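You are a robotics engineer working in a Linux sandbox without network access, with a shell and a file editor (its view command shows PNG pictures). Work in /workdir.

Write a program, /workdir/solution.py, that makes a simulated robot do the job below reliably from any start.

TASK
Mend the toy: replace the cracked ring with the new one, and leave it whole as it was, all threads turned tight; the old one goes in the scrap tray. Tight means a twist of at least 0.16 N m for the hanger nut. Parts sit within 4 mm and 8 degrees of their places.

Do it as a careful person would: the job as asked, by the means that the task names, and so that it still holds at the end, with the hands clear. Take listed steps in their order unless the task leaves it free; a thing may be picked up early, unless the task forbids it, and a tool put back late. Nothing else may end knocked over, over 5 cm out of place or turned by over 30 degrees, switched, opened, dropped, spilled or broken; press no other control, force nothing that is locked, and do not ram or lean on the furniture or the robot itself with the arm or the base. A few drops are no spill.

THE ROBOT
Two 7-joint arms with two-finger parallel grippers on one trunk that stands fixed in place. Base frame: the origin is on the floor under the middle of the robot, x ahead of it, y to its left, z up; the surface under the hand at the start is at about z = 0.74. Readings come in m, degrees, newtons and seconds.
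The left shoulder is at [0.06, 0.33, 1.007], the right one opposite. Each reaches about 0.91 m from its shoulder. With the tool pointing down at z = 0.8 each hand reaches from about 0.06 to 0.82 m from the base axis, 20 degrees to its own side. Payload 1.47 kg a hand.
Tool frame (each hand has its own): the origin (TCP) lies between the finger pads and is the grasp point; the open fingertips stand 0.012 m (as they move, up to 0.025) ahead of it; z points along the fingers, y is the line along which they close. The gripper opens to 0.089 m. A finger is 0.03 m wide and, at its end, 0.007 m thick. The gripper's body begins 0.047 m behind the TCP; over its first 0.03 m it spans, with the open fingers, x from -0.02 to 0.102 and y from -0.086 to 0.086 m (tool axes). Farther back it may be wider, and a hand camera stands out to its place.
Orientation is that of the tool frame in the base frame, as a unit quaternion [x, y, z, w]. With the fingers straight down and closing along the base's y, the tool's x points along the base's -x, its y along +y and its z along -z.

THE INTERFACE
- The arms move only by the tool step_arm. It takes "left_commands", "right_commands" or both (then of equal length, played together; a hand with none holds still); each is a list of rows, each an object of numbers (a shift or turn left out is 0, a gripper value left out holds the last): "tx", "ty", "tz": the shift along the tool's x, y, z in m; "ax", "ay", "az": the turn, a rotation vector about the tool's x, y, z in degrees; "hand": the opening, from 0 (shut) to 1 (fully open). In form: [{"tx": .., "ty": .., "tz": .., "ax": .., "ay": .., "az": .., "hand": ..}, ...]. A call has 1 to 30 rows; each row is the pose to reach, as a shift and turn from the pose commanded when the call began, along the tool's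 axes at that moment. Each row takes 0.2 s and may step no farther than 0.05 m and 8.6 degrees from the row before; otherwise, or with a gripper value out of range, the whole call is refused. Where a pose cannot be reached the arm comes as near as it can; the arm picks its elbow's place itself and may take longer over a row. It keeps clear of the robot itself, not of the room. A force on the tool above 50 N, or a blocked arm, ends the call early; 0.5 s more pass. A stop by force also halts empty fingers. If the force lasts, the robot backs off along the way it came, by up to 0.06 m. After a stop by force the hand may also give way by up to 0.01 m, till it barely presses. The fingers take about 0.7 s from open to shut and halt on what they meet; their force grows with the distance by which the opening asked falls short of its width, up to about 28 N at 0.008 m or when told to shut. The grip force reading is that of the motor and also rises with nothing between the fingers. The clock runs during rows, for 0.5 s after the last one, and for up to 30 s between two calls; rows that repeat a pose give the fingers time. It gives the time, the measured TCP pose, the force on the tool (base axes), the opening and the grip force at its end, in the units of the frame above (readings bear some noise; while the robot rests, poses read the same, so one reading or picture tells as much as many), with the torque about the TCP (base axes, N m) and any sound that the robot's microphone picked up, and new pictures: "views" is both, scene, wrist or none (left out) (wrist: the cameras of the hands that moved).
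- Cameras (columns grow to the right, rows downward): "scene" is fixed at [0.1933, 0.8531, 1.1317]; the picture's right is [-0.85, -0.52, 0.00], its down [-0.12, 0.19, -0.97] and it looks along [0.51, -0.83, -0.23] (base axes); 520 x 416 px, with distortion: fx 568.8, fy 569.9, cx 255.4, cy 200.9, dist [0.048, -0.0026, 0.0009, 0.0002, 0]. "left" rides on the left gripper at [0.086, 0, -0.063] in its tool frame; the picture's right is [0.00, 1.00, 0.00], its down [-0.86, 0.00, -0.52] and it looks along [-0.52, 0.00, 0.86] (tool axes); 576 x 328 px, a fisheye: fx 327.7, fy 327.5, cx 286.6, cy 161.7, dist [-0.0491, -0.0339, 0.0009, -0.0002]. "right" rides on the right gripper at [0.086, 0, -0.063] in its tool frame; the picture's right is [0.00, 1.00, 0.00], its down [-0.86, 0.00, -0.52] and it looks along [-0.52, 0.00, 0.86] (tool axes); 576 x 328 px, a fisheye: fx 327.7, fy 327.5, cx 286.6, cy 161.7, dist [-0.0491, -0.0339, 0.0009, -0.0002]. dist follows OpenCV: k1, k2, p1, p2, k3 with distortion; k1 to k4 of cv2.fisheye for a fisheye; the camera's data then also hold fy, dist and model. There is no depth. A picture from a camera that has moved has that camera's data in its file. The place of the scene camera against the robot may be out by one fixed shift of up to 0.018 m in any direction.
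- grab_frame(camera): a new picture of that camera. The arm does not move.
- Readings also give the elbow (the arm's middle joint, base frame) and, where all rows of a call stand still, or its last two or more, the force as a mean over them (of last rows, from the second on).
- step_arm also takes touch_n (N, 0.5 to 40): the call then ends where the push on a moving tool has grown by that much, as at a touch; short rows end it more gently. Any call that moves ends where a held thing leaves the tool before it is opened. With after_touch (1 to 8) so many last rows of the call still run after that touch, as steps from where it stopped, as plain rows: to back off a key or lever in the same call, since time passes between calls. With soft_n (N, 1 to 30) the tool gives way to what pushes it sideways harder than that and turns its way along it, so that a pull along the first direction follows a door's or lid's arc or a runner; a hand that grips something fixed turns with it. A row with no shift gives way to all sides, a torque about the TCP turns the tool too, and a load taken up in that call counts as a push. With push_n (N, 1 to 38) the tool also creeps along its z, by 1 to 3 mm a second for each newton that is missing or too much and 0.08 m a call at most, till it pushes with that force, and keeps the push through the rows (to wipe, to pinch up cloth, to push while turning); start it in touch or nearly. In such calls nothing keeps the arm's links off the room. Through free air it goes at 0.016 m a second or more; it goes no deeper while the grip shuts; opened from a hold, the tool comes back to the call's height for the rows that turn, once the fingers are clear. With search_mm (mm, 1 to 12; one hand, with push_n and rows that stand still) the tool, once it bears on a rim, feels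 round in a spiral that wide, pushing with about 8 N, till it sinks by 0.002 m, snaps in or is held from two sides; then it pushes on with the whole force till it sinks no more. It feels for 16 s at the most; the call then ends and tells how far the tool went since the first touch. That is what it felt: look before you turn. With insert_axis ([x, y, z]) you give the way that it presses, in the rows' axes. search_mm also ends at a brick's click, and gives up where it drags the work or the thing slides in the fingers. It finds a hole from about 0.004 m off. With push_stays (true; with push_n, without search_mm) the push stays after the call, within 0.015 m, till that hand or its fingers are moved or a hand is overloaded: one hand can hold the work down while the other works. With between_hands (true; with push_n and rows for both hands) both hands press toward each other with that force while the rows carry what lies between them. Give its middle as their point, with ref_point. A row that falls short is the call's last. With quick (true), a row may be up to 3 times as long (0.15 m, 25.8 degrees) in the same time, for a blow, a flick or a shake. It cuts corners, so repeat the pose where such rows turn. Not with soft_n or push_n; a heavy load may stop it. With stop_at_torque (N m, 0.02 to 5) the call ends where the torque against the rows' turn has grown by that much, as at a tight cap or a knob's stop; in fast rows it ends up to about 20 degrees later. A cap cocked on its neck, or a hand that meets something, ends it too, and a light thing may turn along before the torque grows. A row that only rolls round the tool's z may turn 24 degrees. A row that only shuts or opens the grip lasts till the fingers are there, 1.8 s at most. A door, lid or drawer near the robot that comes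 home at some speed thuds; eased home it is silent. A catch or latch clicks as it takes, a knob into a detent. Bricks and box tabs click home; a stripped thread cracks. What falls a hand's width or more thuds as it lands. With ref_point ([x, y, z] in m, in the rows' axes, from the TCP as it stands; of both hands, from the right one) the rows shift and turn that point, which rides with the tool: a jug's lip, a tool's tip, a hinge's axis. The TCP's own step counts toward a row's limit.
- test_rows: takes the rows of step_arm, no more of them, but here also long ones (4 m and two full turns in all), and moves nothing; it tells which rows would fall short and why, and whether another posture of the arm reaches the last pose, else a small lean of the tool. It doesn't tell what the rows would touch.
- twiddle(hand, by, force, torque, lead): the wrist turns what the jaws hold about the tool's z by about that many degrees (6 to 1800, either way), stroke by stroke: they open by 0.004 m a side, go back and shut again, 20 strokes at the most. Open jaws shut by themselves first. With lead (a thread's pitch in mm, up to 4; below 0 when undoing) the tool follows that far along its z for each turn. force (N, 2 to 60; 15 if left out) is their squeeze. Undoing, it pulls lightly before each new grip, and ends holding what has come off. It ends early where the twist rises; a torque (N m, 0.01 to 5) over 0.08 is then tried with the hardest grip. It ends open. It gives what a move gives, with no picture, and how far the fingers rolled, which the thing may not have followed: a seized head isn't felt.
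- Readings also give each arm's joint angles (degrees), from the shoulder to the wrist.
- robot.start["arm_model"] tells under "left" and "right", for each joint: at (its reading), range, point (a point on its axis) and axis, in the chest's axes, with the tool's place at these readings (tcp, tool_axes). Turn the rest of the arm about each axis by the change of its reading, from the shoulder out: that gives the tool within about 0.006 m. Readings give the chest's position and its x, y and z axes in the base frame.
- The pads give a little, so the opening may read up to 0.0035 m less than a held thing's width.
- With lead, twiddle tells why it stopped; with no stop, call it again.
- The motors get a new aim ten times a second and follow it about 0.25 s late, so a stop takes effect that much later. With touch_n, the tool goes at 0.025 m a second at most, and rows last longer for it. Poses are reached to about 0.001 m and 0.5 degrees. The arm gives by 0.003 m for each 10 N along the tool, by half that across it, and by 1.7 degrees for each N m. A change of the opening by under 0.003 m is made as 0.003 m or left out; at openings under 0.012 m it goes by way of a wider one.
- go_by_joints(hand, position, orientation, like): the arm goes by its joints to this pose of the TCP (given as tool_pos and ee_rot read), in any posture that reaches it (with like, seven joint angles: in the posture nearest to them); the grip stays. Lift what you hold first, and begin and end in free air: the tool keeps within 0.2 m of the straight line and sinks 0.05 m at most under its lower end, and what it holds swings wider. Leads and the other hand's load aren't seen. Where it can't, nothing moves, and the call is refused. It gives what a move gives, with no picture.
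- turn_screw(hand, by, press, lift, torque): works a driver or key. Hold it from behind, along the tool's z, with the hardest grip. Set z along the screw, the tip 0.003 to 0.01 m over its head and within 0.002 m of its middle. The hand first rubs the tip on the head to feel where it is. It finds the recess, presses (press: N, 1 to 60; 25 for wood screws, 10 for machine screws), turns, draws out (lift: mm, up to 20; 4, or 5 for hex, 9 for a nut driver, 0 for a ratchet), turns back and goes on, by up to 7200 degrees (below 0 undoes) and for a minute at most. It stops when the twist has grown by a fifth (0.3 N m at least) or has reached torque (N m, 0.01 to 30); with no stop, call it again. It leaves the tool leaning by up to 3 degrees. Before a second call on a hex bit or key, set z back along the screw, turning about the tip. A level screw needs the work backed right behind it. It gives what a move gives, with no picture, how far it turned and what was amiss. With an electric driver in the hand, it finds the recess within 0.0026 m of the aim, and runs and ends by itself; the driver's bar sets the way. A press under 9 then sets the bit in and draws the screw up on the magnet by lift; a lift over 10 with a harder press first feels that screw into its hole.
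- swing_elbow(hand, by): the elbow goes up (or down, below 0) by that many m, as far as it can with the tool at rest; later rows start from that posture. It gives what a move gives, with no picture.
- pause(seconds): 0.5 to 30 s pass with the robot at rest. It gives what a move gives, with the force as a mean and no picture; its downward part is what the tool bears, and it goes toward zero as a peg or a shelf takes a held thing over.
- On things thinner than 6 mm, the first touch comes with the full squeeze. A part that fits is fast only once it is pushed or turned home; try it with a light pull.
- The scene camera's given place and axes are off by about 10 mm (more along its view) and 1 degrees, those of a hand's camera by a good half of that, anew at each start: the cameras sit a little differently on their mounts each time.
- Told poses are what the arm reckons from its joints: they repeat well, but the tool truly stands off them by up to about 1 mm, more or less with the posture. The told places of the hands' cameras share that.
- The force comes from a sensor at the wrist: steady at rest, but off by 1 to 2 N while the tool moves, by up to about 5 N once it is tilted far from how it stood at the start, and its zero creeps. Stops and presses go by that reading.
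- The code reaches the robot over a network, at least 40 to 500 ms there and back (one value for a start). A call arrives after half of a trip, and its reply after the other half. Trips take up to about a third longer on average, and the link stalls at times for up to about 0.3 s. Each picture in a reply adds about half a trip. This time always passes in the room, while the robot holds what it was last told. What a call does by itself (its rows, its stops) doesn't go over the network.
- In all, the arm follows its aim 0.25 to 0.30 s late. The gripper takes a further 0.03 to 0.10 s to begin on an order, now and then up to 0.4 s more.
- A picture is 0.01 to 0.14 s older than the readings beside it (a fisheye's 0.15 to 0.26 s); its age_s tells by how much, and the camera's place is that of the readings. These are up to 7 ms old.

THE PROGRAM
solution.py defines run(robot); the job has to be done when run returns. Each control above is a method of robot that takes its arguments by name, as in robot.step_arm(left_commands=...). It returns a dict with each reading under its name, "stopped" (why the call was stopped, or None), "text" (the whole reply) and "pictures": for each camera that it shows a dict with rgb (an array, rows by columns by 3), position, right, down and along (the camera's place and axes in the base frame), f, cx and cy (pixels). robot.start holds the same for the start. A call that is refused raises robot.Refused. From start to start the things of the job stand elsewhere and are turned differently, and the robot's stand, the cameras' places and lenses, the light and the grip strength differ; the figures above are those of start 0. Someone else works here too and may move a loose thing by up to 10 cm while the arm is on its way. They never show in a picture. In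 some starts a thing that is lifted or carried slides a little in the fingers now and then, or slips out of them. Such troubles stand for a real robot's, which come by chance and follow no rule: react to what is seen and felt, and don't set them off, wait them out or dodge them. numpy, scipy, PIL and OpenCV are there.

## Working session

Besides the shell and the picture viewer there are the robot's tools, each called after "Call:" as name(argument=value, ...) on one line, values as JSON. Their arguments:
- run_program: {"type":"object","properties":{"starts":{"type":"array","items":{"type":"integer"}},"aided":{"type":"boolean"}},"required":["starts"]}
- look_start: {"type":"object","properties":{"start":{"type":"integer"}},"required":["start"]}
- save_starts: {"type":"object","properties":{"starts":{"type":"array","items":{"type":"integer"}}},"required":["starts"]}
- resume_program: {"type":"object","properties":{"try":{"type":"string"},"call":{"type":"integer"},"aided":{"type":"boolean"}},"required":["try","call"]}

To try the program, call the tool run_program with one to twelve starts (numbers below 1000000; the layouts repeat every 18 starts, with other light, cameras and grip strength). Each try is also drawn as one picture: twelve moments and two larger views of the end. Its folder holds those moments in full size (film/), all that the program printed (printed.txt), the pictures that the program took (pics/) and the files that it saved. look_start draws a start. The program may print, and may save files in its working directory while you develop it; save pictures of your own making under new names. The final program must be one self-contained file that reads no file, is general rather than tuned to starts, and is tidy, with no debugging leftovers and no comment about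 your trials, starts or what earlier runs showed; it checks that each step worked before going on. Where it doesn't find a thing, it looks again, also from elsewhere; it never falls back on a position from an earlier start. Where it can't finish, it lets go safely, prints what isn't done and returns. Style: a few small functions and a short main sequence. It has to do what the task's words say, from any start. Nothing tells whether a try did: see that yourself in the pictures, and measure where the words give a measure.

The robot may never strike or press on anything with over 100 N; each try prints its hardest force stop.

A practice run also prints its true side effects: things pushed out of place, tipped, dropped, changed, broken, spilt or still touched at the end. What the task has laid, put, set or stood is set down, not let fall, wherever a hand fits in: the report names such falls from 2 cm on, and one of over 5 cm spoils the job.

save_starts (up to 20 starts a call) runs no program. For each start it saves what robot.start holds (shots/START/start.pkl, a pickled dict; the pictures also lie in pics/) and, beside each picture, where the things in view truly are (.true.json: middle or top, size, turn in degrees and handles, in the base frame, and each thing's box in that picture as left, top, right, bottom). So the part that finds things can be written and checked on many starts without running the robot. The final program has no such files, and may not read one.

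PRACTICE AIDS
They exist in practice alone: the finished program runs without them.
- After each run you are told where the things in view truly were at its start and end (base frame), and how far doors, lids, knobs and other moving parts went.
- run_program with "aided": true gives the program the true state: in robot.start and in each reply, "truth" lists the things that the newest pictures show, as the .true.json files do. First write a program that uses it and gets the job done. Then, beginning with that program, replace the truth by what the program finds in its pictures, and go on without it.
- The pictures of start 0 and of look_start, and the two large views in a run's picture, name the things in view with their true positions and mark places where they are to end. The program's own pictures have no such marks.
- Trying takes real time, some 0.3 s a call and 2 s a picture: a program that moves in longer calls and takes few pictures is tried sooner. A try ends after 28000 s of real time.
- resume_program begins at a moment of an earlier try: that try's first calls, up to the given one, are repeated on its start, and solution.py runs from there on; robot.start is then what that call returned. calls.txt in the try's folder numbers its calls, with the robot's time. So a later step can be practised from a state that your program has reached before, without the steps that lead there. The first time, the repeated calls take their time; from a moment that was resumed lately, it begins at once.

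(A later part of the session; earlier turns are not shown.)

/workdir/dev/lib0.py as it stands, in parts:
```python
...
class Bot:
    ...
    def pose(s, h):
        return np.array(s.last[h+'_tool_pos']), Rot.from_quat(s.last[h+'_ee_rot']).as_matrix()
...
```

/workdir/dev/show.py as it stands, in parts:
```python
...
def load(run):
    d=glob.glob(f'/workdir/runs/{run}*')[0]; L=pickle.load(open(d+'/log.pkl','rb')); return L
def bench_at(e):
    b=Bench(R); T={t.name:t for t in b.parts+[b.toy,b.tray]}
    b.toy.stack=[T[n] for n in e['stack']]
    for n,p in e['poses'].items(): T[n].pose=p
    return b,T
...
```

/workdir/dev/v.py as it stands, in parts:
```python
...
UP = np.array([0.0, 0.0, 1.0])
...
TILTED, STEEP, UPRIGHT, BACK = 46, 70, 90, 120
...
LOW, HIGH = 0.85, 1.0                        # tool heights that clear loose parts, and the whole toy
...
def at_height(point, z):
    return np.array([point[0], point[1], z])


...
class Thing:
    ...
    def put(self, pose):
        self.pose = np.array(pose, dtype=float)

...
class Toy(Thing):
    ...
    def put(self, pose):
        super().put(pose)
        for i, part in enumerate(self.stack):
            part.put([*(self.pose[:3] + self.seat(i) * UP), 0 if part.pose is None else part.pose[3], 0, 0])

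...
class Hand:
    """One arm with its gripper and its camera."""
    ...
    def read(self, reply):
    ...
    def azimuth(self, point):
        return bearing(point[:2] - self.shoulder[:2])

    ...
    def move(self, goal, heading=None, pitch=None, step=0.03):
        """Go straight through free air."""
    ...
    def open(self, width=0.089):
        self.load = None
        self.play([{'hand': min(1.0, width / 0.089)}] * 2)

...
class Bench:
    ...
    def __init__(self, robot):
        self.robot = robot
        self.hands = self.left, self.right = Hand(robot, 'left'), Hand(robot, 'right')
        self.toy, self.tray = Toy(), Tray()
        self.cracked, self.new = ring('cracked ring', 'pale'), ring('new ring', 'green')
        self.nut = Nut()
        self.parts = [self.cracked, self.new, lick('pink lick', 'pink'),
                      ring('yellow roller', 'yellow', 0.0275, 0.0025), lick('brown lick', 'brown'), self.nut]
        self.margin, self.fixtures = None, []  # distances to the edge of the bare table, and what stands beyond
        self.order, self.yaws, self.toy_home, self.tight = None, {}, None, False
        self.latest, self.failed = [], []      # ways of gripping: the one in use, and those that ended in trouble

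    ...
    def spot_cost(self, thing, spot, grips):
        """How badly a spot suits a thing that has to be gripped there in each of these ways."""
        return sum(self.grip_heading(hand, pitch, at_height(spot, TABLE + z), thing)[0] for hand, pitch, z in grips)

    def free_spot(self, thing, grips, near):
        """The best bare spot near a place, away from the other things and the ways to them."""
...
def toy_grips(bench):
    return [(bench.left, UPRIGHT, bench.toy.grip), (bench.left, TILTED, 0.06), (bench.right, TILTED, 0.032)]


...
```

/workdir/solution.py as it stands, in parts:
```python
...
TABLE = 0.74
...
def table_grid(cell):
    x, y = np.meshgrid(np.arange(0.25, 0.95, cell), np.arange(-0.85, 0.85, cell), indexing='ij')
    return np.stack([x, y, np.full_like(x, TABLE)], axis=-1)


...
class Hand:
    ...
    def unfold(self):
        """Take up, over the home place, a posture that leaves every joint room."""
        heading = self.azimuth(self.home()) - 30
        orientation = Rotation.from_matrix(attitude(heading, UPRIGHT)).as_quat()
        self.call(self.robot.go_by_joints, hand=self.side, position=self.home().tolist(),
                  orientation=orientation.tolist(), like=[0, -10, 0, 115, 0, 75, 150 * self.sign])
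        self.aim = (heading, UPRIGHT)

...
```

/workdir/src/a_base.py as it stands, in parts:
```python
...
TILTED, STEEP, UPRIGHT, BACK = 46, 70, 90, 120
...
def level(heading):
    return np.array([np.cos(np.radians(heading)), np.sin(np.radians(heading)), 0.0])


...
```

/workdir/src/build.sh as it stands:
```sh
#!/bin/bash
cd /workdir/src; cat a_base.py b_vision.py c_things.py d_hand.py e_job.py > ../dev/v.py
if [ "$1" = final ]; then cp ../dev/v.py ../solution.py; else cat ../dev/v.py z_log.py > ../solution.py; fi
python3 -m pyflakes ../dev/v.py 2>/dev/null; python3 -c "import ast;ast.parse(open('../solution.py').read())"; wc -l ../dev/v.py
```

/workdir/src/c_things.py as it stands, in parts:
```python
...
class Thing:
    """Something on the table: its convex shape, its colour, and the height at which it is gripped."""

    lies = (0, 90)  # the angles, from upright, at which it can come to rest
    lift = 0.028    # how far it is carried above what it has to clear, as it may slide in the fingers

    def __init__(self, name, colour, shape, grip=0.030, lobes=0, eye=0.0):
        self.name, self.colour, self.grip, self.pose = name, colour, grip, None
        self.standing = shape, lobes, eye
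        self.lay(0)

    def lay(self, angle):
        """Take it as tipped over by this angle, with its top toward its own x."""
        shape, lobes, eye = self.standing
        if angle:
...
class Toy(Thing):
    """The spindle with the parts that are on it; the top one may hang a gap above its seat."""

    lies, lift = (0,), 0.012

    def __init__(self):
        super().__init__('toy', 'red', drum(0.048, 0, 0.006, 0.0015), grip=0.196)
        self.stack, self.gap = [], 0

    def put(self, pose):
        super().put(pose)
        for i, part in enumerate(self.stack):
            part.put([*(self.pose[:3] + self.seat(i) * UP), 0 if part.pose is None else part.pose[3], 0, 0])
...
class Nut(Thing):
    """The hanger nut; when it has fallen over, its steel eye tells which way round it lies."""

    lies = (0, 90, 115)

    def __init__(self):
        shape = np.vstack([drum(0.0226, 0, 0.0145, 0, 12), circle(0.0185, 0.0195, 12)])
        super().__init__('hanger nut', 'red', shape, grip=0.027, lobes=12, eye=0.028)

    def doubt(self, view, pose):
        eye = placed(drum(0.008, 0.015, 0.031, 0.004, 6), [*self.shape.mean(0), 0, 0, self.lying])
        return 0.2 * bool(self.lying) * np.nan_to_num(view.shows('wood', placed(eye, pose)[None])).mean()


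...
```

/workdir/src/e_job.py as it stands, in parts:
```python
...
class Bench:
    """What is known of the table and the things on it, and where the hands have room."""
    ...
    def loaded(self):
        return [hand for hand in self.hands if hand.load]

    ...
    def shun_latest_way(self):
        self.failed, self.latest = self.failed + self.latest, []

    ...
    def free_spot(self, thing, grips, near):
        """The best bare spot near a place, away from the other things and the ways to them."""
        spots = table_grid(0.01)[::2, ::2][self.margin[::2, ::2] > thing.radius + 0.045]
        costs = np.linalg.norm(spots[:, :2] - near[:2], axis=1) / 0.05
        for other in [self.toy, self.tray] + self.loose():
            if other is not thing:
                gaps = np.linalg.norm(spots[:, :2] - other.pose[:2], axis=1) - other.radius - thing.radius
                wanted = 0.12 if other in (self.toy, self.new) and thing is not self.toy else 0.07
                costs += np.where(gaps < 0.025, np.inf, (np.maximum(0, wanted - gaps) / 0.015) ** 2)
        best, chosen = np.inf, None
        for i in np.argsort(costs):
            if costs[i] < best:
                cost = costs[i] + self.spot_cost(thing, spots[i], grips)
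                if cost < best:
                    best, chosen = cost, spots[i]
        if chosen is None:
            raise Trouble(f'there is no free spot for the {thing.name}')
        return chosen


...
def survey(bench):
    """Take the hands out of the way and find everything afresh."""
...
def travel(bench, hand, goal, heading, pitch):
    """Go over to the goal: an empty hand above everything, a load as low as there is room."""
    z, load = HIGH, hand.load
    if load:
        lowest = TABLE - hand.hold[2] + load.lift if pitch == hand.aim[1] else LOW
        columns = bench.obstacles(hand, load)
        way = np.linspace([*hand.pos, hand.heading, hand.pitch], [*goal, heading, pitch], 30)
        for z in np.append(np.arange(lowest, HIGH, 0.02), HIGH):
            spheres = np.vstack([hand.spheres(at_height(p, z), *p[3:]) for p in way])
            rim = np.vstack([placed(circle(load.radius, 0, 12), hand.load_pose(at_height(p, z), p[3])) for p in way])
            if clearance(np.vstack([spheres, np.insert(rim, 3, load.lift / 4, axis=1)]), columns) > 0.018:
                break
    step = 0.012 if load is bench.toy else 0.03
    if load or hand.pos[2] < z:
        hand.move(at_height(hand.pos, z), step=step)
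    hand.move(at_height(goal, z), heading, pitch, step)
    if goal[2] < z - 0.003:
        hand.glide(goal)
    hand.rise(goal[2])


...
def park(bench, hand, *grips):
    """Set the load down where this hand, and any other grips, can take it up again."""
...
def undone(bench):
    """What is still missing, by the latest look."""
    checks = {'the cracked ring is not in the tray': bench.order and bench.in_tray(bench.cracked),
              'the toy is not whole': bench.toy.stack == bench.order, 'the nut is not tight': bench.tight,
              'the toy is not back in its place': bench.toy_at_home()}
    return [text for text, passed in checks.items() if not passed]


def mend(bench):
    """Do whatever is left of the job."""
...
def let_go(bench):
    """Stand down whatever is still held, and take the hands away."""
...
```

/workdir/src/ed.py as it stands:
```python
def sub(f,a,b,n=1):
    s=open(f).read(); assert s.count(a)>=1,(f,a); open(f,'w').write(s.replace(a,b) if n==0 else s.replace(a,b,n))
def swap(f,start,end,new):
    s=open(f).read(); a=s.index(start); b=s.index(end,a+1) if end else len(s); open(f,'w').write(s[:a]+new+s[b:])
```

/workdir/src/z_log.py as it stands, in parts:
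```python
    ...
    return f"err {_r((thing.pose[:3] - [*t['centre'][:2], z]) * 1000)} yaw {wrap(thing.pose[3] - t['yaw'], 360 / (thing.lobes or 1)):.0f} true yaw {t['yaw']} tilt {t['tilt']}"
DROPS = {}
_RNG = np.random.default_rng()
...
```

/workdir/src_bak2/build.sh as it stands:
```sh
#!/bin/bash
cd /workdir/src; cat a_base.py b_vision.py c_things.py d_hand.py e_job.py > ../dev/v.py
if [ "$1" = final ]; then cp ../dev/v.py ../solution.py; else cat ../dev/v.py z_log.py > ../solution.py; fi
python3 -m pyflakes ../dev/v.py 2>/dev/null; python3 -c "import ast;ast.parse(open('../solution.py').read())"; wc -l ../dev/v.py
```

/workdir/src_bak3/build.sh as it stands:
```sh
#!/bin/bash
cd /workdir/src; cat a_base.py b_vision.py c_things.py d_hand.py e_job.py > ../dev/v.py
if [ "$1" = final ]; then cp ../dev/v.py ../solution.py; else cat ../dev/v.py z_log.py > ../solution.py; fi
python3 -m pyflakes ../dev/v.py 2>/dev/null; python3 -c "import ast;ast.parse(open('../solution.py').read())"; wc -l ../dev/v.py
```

View /workdir/runs/031_start1005/film.png

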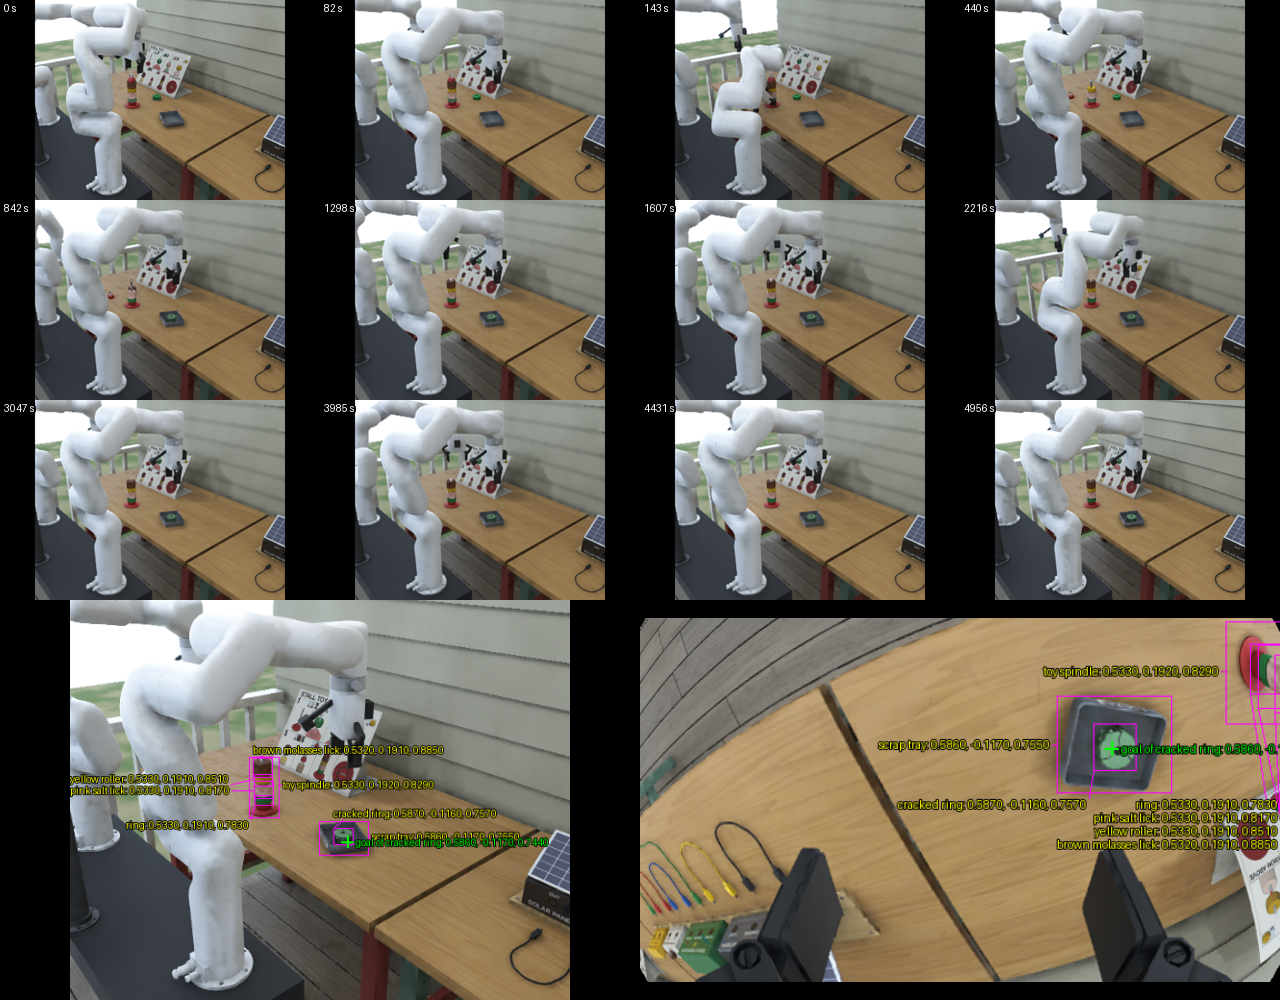

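View /workdir/runs/031_start1008/film.png

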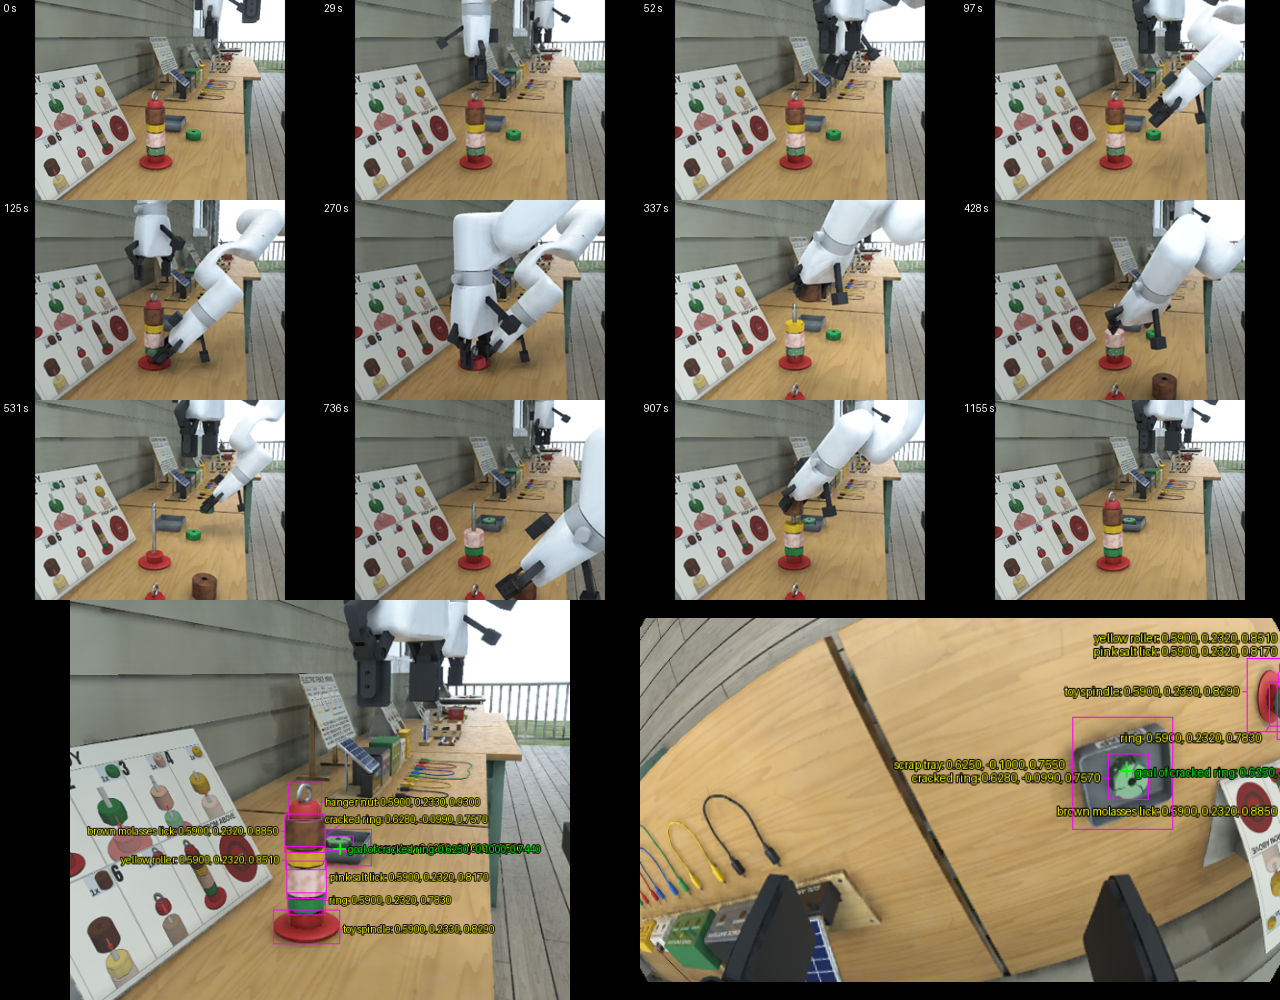

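```bash
cd /workdir; python3 - <<'E'
import glob,json,os
for r,lo,hi in (('031_start1008',0,999),('031_start1005',380,446)):
    fs=sorted(glob.glob(f'runs/{r}/pics/*.json')); out=[]
    for f in fs:
        n,c=os.path.basename(f)[:-5].split('_'); j=json.load(open(f))
        if lo<=int(n)<=hi and c!='scene': out.append((int(n),c[0],[round(x,2) for x in j['position']]))
    if lo==0:
        for i,(n,c,p) in enumerate(out[:-1]):
            if c=='l' and out[i+1][1]=='r' and out[i+1][0]==n+1: print(r,'survey at',n,'before:',out[max(0,i-4):i])
    else: print(r,out)
E
sed -n '392,406p;429,438p' runs/031_start1005/calls.txt | tr '\n' ';'
```

```text
031_start1008 survey at 8 before: [(0, 'l', [0.27, 0.3, 1.2]), (0, 'r', [0.38, -0.02, 1.16])]
031_start1008 survey at 376 before: [(346, 'l', [0.52, 0.31, 0.96]), (358, 'l', [0.46, 0.39, 0.86]), (363, 'l', [0.28, 0.48, 1.03]), (368, 'l', [0.32, 0.45, 0.84])]
031_start1008 survey at 495 before: [(462, 'l', [0.46, 0.45, 0.83]), (467, 'l', [0.53, 0.29, 1.04]), (468, 'l', [0.53, 0.29, 1.04]), (470, 'l', [0.53, 0.29, 1.04])]
031_start1005 [(381, 'l', [0.56, 0.42, 0.76]), (388, 'l', [0.41, 0.34, 0.84]), (389, 'l', [0.41, 0.34, 0.84]), (392, 'l', [0.47, 0.27, 0.97]), (403, 'l', [0.4, 0.35, 0.89]), (410, 'r', [0.31, 0.14, 1.03]), (416, 'r', [0.32, 0.14, 0.84]), (430, 'l', [0.39, 0.44, 1.06]), (435, 'l', [0.42, 0.42, 0.91]), (440, 'l', [0.42, 0.42, 0.83])]
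392 1053.0 s grab_frame;393 1055.0 s step_arm;394 1057.1 s step_arm;395 1059.8 s step_arm;396 1061.5 s step_arm;397 1063.3 s step_arm;398 1065.5 s step_arm;399 1067.6 s step_arm;400 1069.8 s step_arm;401 1071.3 s step_arm;402 1073.4 s step_arm;403 1076.3 s step_arm;404 1080.7 s step_arm;405 1082.0 s step_arm;406 1083.5 s step_arm;429 1153.2 s grab_frame;430 1155.4 s step_arm;431 1157.5 s step_arm;432 1159.5 s step_arm;433 1163.6 s step_arm;434 1165.4 s step_arm;435 1168.3 s step_arm;436 1171.1 s step_arm;437 1172.4 s step_arm;438 1173.9 s step_arm;
```

```bash
cd /workdir; python3 - <<'E'
import glob,json,os,cv2,numpy as np
def pick(r,lo,n):
    fs=[f for f in sorted(glob.glob(f'runs/{r}/pics/*left.png'),key=lambda f:int(os.path.basename(f).split('_')[0])) if int(os.path.basename(f).split('_')[0])>=lo][:n]
    ims=[]
    for f in fs:
        im=cv2.resize(cv2.imread(f),(432,246)); j=json.load(open(f[:-3]+'json'))
        cv2.putText(im,r[-4:]+' '+os.path.basename(f)[:4]+str([round(x,2) for x in j['position']]),(3,16),0,.5,(255,0,0),2); ims.append(im)
    return ims
ims=pick('031_start1008',358,6)+pick('031_start1005',440,12)
cv2.imwrite('my/z.png',np.vstack([np.hstack(ims[i:i+3]) for i in range(0,len(ims),3)]))
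E
```

```text
(no output)
```

View /workdir/my/z.png

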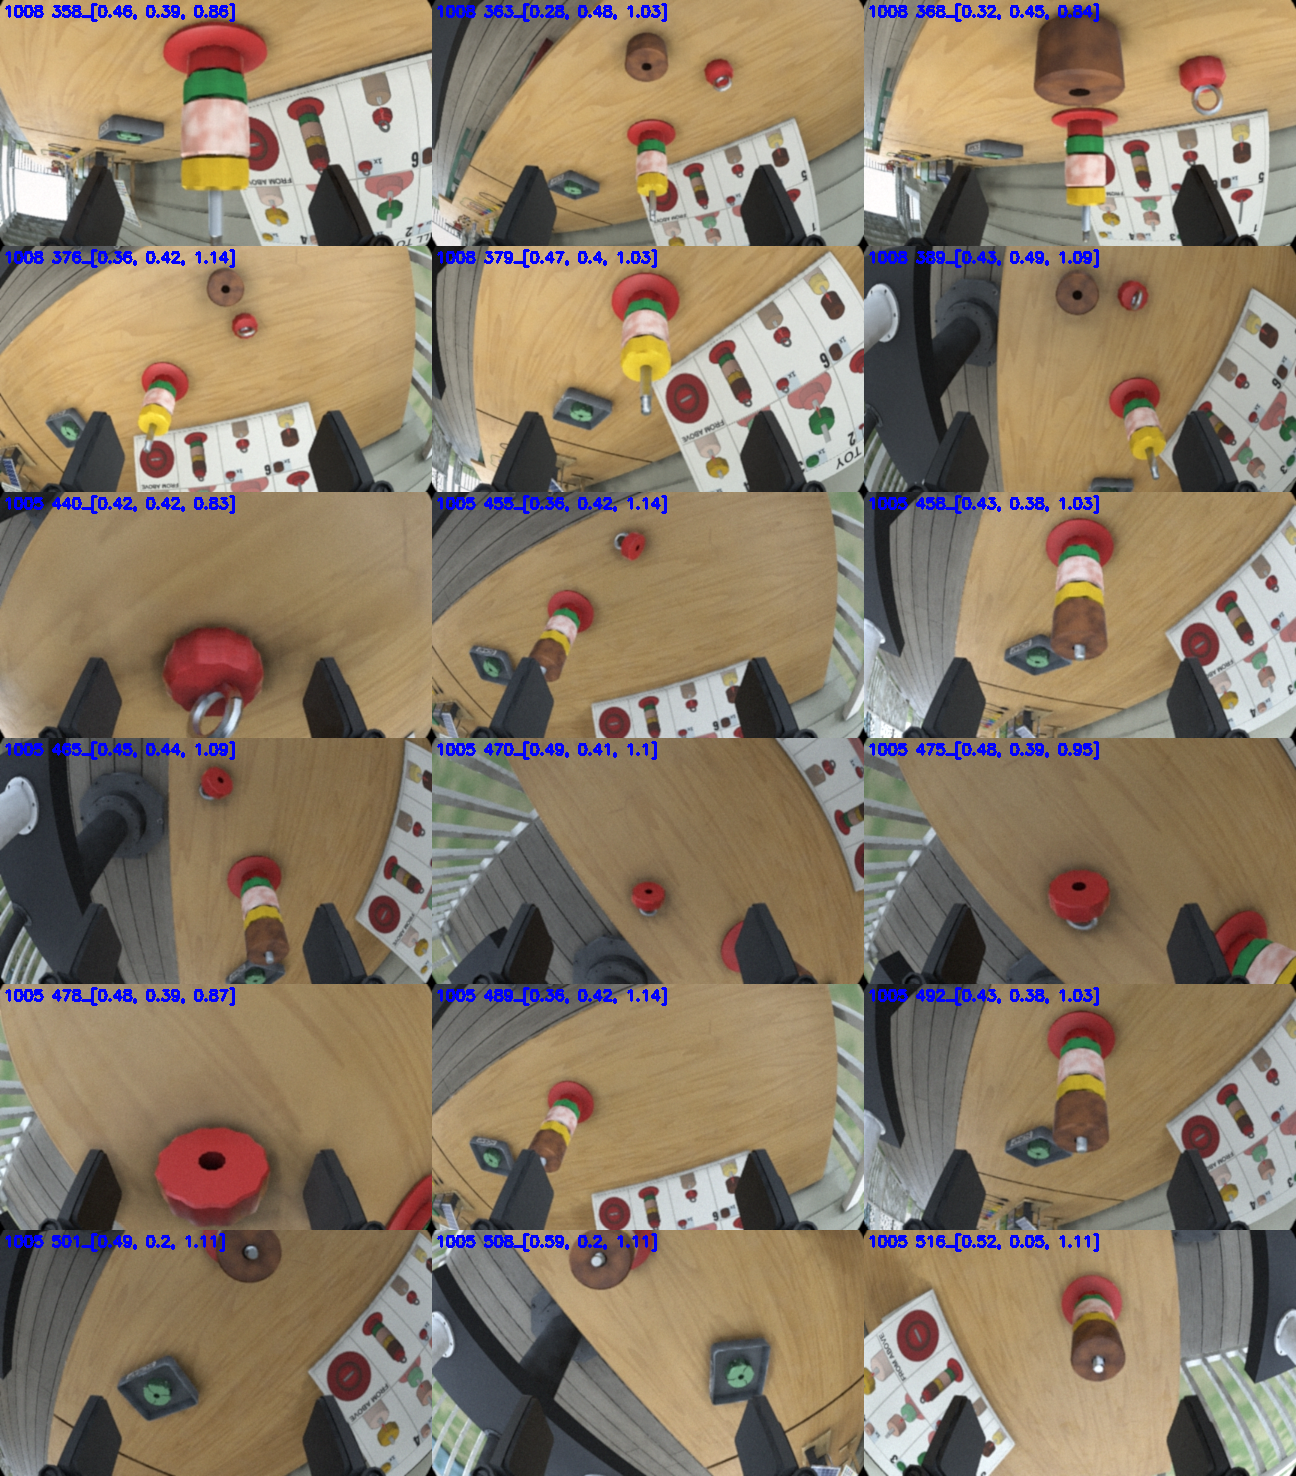

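```bash
cd /workdir; cat dev/v.py > solution.py; cat >> solution.py <<'E'

def run(robot):
    h = Hand.__new__(Hand); h.robot, h.side, h.sign = robot, 'left', 1
    h.shoulder = np.array([0.06, 0.33, 1.007]); h.load = None; h.rolled = 0; h.read(robot.start); h.aim = (h.heading, BACK)
    def show(tag):
        r = robot.pause(seconds=0.5); h.read(r)
        t = [t for t in r['truth'] if t['name'] == 'hanger nut']
        print(tag, np.round(h.pos, 3), round(h.heading), round(h.pitch), h.width, r['left_gripper_force'], t and (np.round((t[0]['centre'] - h.pos) @ h.axes * 1000, 1), t[0]['centre'], t[0]['tilt']))
    show('start')
    h.move(h.pos + 0.012 * UP, step=0.004); show('lift')
    h.move(at_height(h.pos, LOW)); show('low')
    a = np.array([*h.pos, h.heading, BACK]); b = np.array([0.52, 0.40, LOW, -30, TILTED])
    for p in np.linspace(a, b, 6)[1:]:
        h.move(p[:3], p[3], p[4]); show('way')
E
```

```text
(no output)
```

Call:
resume_program(try="031_start1005", call=430, aided=true)

```text
start 1005: the program ran to its end; ended at 1181 s after 15 calls; force stops 0; side effects: none; picture: runs/032_start1005/film.png
truly, at the start (base frame, m): toy spindle middle [0.532, 0.185, 0.829], turned -80.0 degrees; ring middle [0.714, 0.162, 0.753], turned -25.0 degrees; pink salt lick middle [0.532, 0.185, 0.817], turned -80.0 degrees; yellow roller middle [0.532, 0.185, 0.851], turned -80.0 degrees; brown molasses lick middle [0.532, 0.185, 0.885], turned -80.0 degrees; hanger nut middle [0.532, 0.185, 0.93], turned -80.0 degrees; cracked ring middle [0.532, 0.185, 0.783], turned -80.0 degrees; toy scrap top [0.586, -0.117, 0.744], turned -116.0 degrees; scrap tray middle [0.586, -0.117, 0.755], turned -116.0 degrees
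truly, at the end (base frame, m): toy spindle middle [0.533, 0.192, 0.829], turned -78.0 degrees; ring middle [0.533, 0.191, 0.783], turned -32.0 degrees; pink salt lick middle [0.533, 0.191, 0.817], turned -80.0 degrees; yellow roller middle [0.533, 0.191, 0.851], turned -78.0 degrees; brown molasses lick middle [0.532, 0.191, 0.885], turned -80.0 degrees; hanger nut middle [0.475, 0.232, 0.761], turned 124.0 degrees; cracked ring middle [0.587, -0.116, 0.757], turned -118.0 degrees; toy scrap top [0.586, -0.117, 0.744], turned -116.0 degrees; stall toy leaflet middle [0.892, 0.299, 0.873], turned -89.0 degrees; scrap tray middle [0.586, -0.117, 0.755], turned -116.0 degrees
start [0.45  0.354 0.769] -131 120 0.0429 28.0 (array([-11.1,  -0.4,  10.4]), [0.447, 0.351, 0.754], 120)
lift [0.449 0.354 0.779] -131 120 0.0429 27.5 (array([-11.5,  -0.3,  10.6]), [0.446, 0.351, 0.764], 120)
low [0.449 0.355 0.85 ] -131 120 0.0429 27.9 (array([-11. ,   0.7,  10.3]), [0.447, 0.351, 0.836], 120)
way [0.463 0.363 0.85 ] -111 105 0.0429 27.5 (array([-10.7,   0.2,  11. ]), [0.461, 0.356, 0.837], 106)
way [0.478 0.373 0.85 ] -91 91 0.0429 27.8 (array([-11.2,   0.3,  11. ]), [0.478, 0.362, 0.839], 91)
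way [0.491 0.382 0.85 ] -70 75 0.0195 0.1 (array([-109.1,  -65.8,  120.5]), [0.475, 0.232, 0.761], 90)
way [0.506 0.391 0.85 ] -50 61 0.0195 0.1 (array([ -46. , -125.5,  127.7]), [0.475, 0.232, 0.761], 90)
way [0.52 0.4  0.85] -30 46 0.0195 0.0 (array([  28.8, -167.9,   95.2]), [0.475, 0.232, 0.761], 90)
```

```bash
cd /workdir; cp my/final_v1.py solution.py
```

```text
(no output)
```

```bash
cd /workdir/dev; cat show.py | head -40; cat > t42.py <<'E'
from t17 import *
import sys
runs='015_start0 019_start1 021_start2 026_start3 026_start4 026_start5 026_start6 019_start7 026_start8 022_start9 026_start10 016_start47 026_start12 019_start13 026_start14 019_start15 021_start16 022_start17'.split()
for run in runs:
    L=load(run); e=[e for e in L['pics'] if e['hand'] and e['hand']['load']=='hanger nut'][0]
    b,T=bench_at(e); b.margin,b.fixtures=L['margin'],L['fixtures']; toy=b.toy
    toy.stack=[b.cracked]+b.parts[2:]; out=[]
    for part in b.parts[:1:-1]:
        pitch=UPRIGHT if part is b.nut else TILTED
        toy.stack.pop(); b.left.load=part
        near=toy.pose[:3] - 0.15 * level(b.left.azimuth(toy.pose) - 60)
        s=b.free_spot(part,[(b.left,pitch,part.grip)],near); part.put([*s,0,0,0]); b.left.load=None
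        out.append(f"{s[0]:.2f},{s[1]:.2f} m{b.margin[int(round((s[0]-.25)/.01)),int(round((s[1]+.85)/.01))]*100:.0f}")
    costs=[b.spot_cost(p,p.pose,[(b.left,UPRIGHT if p is b.nut else TILTED,p.grip)]) for p in b.parts[1:]]+[b.spot_cost(toy,toy.pose,toy_grips(b))]
    print(f'{run[4:]:8s} toy {toy.pose[0]:.2f},{toy.pose[1]:.2f} |',' | '.join(out),np.round(costs).astype(int))
E
python3 t42.py
```

```text
from v import *
import pickle, sys, glob
from PIL import Image
class R: 
    start=pickle.load(open('/workdir/shots/0/start.pkl','rb'))
def load(run):
    d=glob.glob(f'/workdir/runs/{run}*')[0]; L=pickle.load(open(d+'/log.pkl','rb')); return L
def bench_at(e):
    b=Bench(R); T={t.name:t for t in b.parts+[b.toy,b.tray]}
    b.toy.stack=[T[n] for n in e['stack']]
    for n,p in e['poses'].items(): T[n].pose=p
    return b,T
def view_of(L,e,mount=None):
    if e['cam']=='scene': return View(e['pic'],np.zeros(6))
    last=[x for x in L['pics'] if x['cam']==e['cam']][-1]
    first=[x for x in L['pics'] if x['cam']==e['cam']][0]; v=View(first['pic']); t=np.vstack([[0.55,first['hand']['pos'][1]*0.6,0]+circle(r,TABLE) for r in (0.04,0.08,0.12)])
    gains=e['hand'].get('gains', WOOD_RGB/np.nanmedian(v.sample(v.project(t[None])),axis=(0,1)))
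    return View(e['pic'],last['hand']['mount'].copy() if mount is None else mount,gains)
def draw(view,items,zoom=1):
    im=cv2.resize(view.picture['rgb'],None,fx=zoom,fy=zoom,interpolation=cv2.INTER_CUBIC)
    pt=lambda q: tuple(np.round(q*zoom+(zoom-1)/2).astype(int))
    for pieces,pose in items:
        for rim,found,n in view.edges(pieces,pose,3):
            for q,f in zip(view.project(placed(rim,pose)),found):
                ok=np.isfinite(f[0]) and np.linalg.norm(f-q)<1.2
                cv2.circle(im,pt(q),1 if zoom>1 else 0,(0,255,255) if ok else (255,0,255),-1)
    return im
def sheet(ims,cols,out='/workdir/my/z.png'):
    h=max(i.shape[0] for i in ims); w=max(i.shape[1] for i in ims)
    ims=[np.pad(i,((0,h-i.shape[0]),(0,w-i.shape[1]),(0,0))) for i in ims]; ims+= [ims[0]*0]*(-len(ims)%cols)
    Image.fromarray(np.vstack([np.hstack(ims[i:i+cols]) for i in range(0,len(ims),cols)])).save(out)
if __name__=='__main__':
    L=load(sys.argv[1]); ns=list(map(int,sys.argv[2:])); ims=[]
    for e in L['pics']:
        if e['n'] in ns:
            im=e['pic']['rgb'].copy(); cv2.putText(im,str(e['n']),(5,20),0,0.7,(255,0,255),2); ims.append(im)
    if not ns: print([(e['n'],e['cam'][0]) for e in L['pics']])
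    else: sheet(ims,3)Traceback (most recent call last):
  File "/workdir/dev/t42.py", line 12, in <module>
    s=b.free_spot(part,[(b.left,pitch,part.grip)],near); part.put([*s,0,0,0]); b.left.load=None
  File "/workdir/dev/v.py", line 646, in free_spot
    spots = table_grid(0.01)[::2, ::2][self.margin[::2, ::2] > thing.radius + 0.045]
            ~~~~~~~~~~~~~~~~~~~~~~~~~~^^^^^^^^^^^^^^^^^^^^^^^^^^^^^^^^^^^^^^^^^^^^^^
IndexError: boolean index did not match indexed array along axis 1; size of axis is 85 but size of corresponding boolean axis is 61
```

```bash
cd /workdir/dev; python3 - <<'E'
s=open('t42.py').read()
s=s.replace("015_start0 ","").replace("016_start47 ","")
open('t42.py','w').write(s)
E
python3 t42.py; cd ../src; cat > p.py <<'E'
from ed import *
sub('e_job.py', '''        """The best bare spot near a place, away from the other things and the ways to them."""
        spots = table_grid(0.01)[::2, ::2][self.margin[::2, ::2] > thing.radius + 0.045]
        costs = np.linalg.norm(spots[:, :2] - near[:2], axis=1) / 0.05
''', '''        """The best bare spot near a place, away from the table's edge, the other things and the ways to them."""
        margin = self.margin[::2, ::2]
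        bare = margin > thing.radius + 0.045
        spots = table_grid(0.01)[::2, ::2][bare]
        costs = np.linalg.norm(spots[:, :2] - near[:2], axis=1) / 0.05
        costs += (np.maximum(0, 0.17 - margin[bare]) / 0.03) ** 2 * (thing is not self.toy)
''')
E
python3 p.py; ./build.sh; cd ../dev; python3 t42.py; cp ../my/final_v1.py ../solution.py
```

```text
1227 ../dev/v.pyTraceback (most recent call last):
  File "/workdir/dev/t42.py", line 12, in <module>
    s=b.free_spot(part,[(b.left,pitch,part.grip)],near); part.put([*s,0,0,0]); b.left.load=None
  File "/workdir/dev/v.py", line 646, in free_spot
    spots = table_grid(0.01)[::2, ::2][self.margin[::2, ::2] > thing.radius + 0.045]
            ~~~~~~~~~~~~~~~~~~~~~~~~~~^^^^^^^^^^^^^^^^^^^^^^^^^^^^^^^^^^^^^^^^^^^^^^
IndexError: boolean index did not match indexed array along axis 1; size of axis is 85 but size of corresponding boolean axis is 61
Traceback (most recent call last):
  File "/workdir/dev/t42.py", line 12, in <module>
    s=b.free_spot(part,[(b.left,pitch,part.grip)],near); part.put([*s,0,0,0]); b.left.load=None
  File "/workdir/dev/v.py", line 648, in free_spot
    spots = table_grid(0.01)[::2, ::2][bare]
            ~~~~~~~~~~~~~~~~~~~~~~~~~~^^^^^^
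IndexError: boolean index did not match indexed array along axis 1; size of axis is 85 but size of corresponding boolean axis is 61
```

```bash
cd /workdir/dev; sed -i "s/^runs=.*/runs='021_start2 026_start3 026_start4 026_start5 026_start6 026_start8 022_start9 026_start10 026_start12 026_start14 021_start16 022_start17'.split()/" t42.py; cp v.py v_new.txt; cp ../my/final_v1.py v.py; python3 t42.py; cp v_new.txt v.py; echo; python3 t42.py
```

```text
start2   toy 0.68,0.24 | 0.61,0.41 m20 | 0.51,0.35 m13 | 0.63,0.53 m18 | 0.51,0.47 m12 [48  0  1  5  0  8]
start3   toy 0.67,0.18 | 0.63,0.37 m15 | 0.53,0.31 m15 | 0.53,0.43 m15 | 0.65,0.49 m15 [0 0 0 1 0 0]
start4   toy 0.67,0.08 | 0.59,0.35 m16 | 0.51,0.27 m8 | 0.73,0.37 m8 | 0.65,0.47 m19 [2 0 7 0 0 5]
start5   toy 0.66,0.13 | 0.61,0.31 m21 | 0.51,0.25 m18 | 0.73,0.37 m9 | 0.61,0.43 m21 [0 0 5 0 0 1]
start6   toy 0.62,0.15 | 0.51,0.31 m13 | 0.57,0.43 m18 | 0.71,0.47 m8 | 0.49,0.53 m9 [2 0 0 5 0 0]
start8   toy 0.54,0.24 | 0.47,0.41 m10 | 0.59,0.47 m13 | 0.47,0.53 m7 | 0.59,0.59 m18 [-9223372036854775808                    0                    0
                   10                    0                    0]
start9   toy 0.62,0.28 | 0.53,0.45 m16 | 0.45,0.37 m9 | 0.69,0.47 m10 | 0.55,0.57 m22 [0 0 1 0 1 3]
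start10  toy 0.56,0.20 | 0.41,0.33 m7 | 0.51,0.57 m9 | 0.71,0.49 m9 | 0.71,0.33 m8 [0 1 0 0 0 0]
start12  toy 0.61,0.27 | 0.55,0.45 m12 | 0.55,0.57 m12 | 0.71,0.43 m12 | 0.71,0.55 m12 [0 0 8 0 0 0]
start14  toy 0.55,0.25 | 0.49,0.43 m11 | 0.49,0.55 m11 | 0.63,0.47 m8 | 0.65,0.59 m17 [0 0 9 0 0 0]
start16  toy 0.59,0.29 | 0.67,0.47 m24 | 0.65,0.59 m22 | 0.53,0.67 m10 | 0.79,0.31 m11 [0 0 0 0 0 0]
start17  toy 0.53,0.25 | 0.47,0.43 m9 | 0.63,0.41 m16 | 0.47,0.55 m9 | 0.61,0.53 m23 [0 0 0 6 0 0]

start2   toy 0.68,0.24 | 0.61,0.41 m20 | 0.63,0.53 m18 | 0.51,0.35 m13 | 0.53,0.49 m14 [48  0  0 10  0  8]
start3   toy 0.67,0.18 | 0.61,0.37 m17 | 0.63,0.49 m17 | 0.51,0.31 m13 | 0.51,0.43 m13 [0 0 8 0 0 0]
start4   toy 0.67,0.08 | 0.63,0.37 m18 | 0.69,0.47 m16 | 0.57,0.47 m14 | 0.59,-0.09 m17 [0 0 0 2 0 5]
start5   toy 0.66,0.13 | 0.61,0.31 m21 | 0.51,0.25 m18 | 0.63,0.43 m20 | 0.51,0.37 m14 [0 0 0 6 0 1]
start6   toy 0.62,0.15 | 0.55,0.39 m17 | 0.63,0.49 m16 | 0.59,0.61 m17 | 0.49,0.27 m11 [1 0 0 1 0 0]
start8   toy 0.54,0.24 | 0.53,0.43 m16 | 0.57,0.55 m17 | 0.59,0.67 m16 | 0.47,-0.01 m14 [-9223372036854775808                    0                    0
                    0                    0                    0]
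start9   toy 0.62,0.28 | 0.55,0.45 m18 | 0.55,0.57 m22 | 0.71,0.57 m17 | 0.63,0.67 m16 [ 0  1 41  0  0  3]
start10  toy 0.56,0.20 | 0.59,0.57 m17 | 0.75,0.61 m16 | 0.61,0.69 m17 | 0.47,0.03 m14 [0 0 0 7 0 0]
start12  toy 0.61,0.27 | 0.59,0.47 m16 | 0.59,0.59 m16 | 0.73,0.67 m19 | 0.61,0.71 m17 [ 0  0 45  0  0  0]
start14  toy 0.55,0.25 | 0.53,0.45 m15 | 0.55,0.57 m17 | 0.71,0.59 m16 | 0.49,0.67 m10 [0 0 0 7 0 0]
start16  toy 0.59,0.29 | 0.67,0.47 m24 | 0.65,0.59 m22 | 0.59,0.69 m16 | 0.83,0.49 m16 [0 0 0 2 0 0]
start17  toy 0.53,0.25 | 0.55,0.43 m17 | 0.55,0.55 m17 | 0.71,0.51 m17 | 0.55,0.67 m16 [0 0 0 1 0 0]/workdir/dev/t42.py:15: RuntimeWarning: invalid value encountered in cast
  print(f'{run[4:]:8s} toy {toy.pose[0]:.2f},{toy.pose[1]:.2f} |',' | '.join(out),np.round(costs).astype(int))
/workdir/dev/t42.py:15: RuntimeWarning: invalid value encountered in cast
  print(f'{run[4:]:8s} toy {toy.pose[0]:.2f},{toy.pose[1]:.2f} |',' | '.join(out),np.round(costs).astype(int))
```

```bash
cd /workdir/src; cat > p.py <<'E'
from ed import *
sub('e_job.py', "        costs += (np.maximum(0, 0.17 - margin[bare]) / 0.03) ** 2 * (thing is not self.toy)\n", "        costs += (np.maximum(0, thing.berth - margin[bare]) / 0.03) ** 2\n")
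sub('c_things.py', "as it may slide in the fingers\n", "as it may slide in the fingers\n    berth = 0.125   # how far from the table's edge it is best set down, as it may roll\n")
sub('c_things.py', "    lies, lift = (0,), 0.012\n", "    lies, lift, berth = (0,), 0.012, 0\n")
sub('c_things.py', "    lies = (0, 90, 115)\n", "    lies, berth = (0, 90, 115), 0.18\n")
sub('e_job.py', "        lowest = TABLE - hand.hold[2] + load.lift if pitch == hand.aim[1] else LOW\n", "        lowest = TABLE - hand.hold[2] + load.lift + 0.014 * (pitch != hand.aim[1])\n")
swap('e_job.py', "def run(robot):", None, '''def run(robot):
    bench, troubles = Bench(robot), []
    for hand in reversed(bench.hands):
        with suppress(Trouble):
            hand.unfold()
    for _ in range(24):
        try:
            survey(bench)
            if bench.loaded():
                park(bench, bench.loaded()[0])
            elif undone(bench):
                mend(bench)
            else:
                print('The toy is mended.')
                return
        except Trouble as trouble:
            print(f'Trouble: {trouble}.')
            bench.shun_latest_way()
            troubles.append(str(trouble))
            if troubles.count(str(trouble)) > 6:
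                break
    let_go(bench)
    print('Not done:', '; '.join(undone(bench) or ['the last look at the toy']))
''')
E
python3 p.py; ./build.sh; cd ../dev; python3 t42.py 2>/dev/null | cut -c1-120; cp ../my/final_v1.py ../solution.py
```

```text
1231 ../dev/v.py
start2   toy 0.68,0.24 | 0.61,0.41 m20 | 0.51,0.35 m13 | 0.63,0.53 m18 | 0.51,0.47 m12 [48  0  1  5  0  8]
start3   toy 0.67,0.18 | 0.59,0.35 m19 | 0.67,0.45 m12 | 0.49,0.29 m11 | 0.53,0.45 m14 [0 0 0 1 0 0]
start4   toy 0.67,0.08 | 0.63,0.37 m18 | 0.53,0.31 m10 | 0.73,0.45 m12 | 0.55,0.45 m12 [6 0 0 0 0 5]
start5   toy 0.66,0.13 | 0.61,0.31 m21 | 0.51,0.25 m18 | 0.67,0.41 m16 | 0.53,0.39 m15 [0 0 1 0 1 1]
start6   toy 0.62,0.15 | 0.55,0.39 m17 | 0.49,0.27 m11 | 0.67,0.47 m12 | 0.55,0.51 m15 [1 0 7 0 0 0]
start8   toy 0.54,0.24 | 0.53,0.43 m16 | 0.53,0.55 m13 | 0.43,0.39 m8 | 0.69,0.55 m12 [-9223372036854775808             
                    0                    0                    0]
start9   toy 0.62,0.28 | 0.55,0.45 m18 | 0.55,0.57 m22 | 0.45,0.51 m11 | 0.45,0.35 m10 [0 0 0 2 0 3]
start10  toy 0.56,0.20 | 0.61,0.57 m19 | 0.41,0.29 m8 | 0.47,0.03 m14 | 0.77,0.57 m12 [0 0 0 0 0 0]
start12  toy 0.61,0.27 | 0.61,0.47 m18 | 0.55,0.57 m12 | 0.51,0.43 m8 | 0.71,0.55 m12 [0 0 0 0 0 0]
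start14  toy 0.55,0.25 | 0.53,0.45 m15 | 0.51,0.57 m13 | 0.67,0.55 m13 | 0.63,0.67 m11 [0 0 7 0 0 0]
start16  toy 0.59,0.29 | 0.67,0.47 m24 | 0.65,0.59 m22 | 0.55,0.67 m12 | 0.79,0.31 m11 [0 0 0 1 0 0]
start17  toy 0.53,0.25 | 0.55,0.43 m17 | 0.49,0.53 m11 | 0.65,0.51 m21 | 0.59,0.63 m20 [0 0 7 0 0 0]
```

```bash
cd /workdir/src; sed -i "s/^DROPS = {}/DROPS = {'red': 1, 'pink': 1, 'green': 1}/" z_log.py; ./build.sh
```

```text
1231 ../dev/v.py
```

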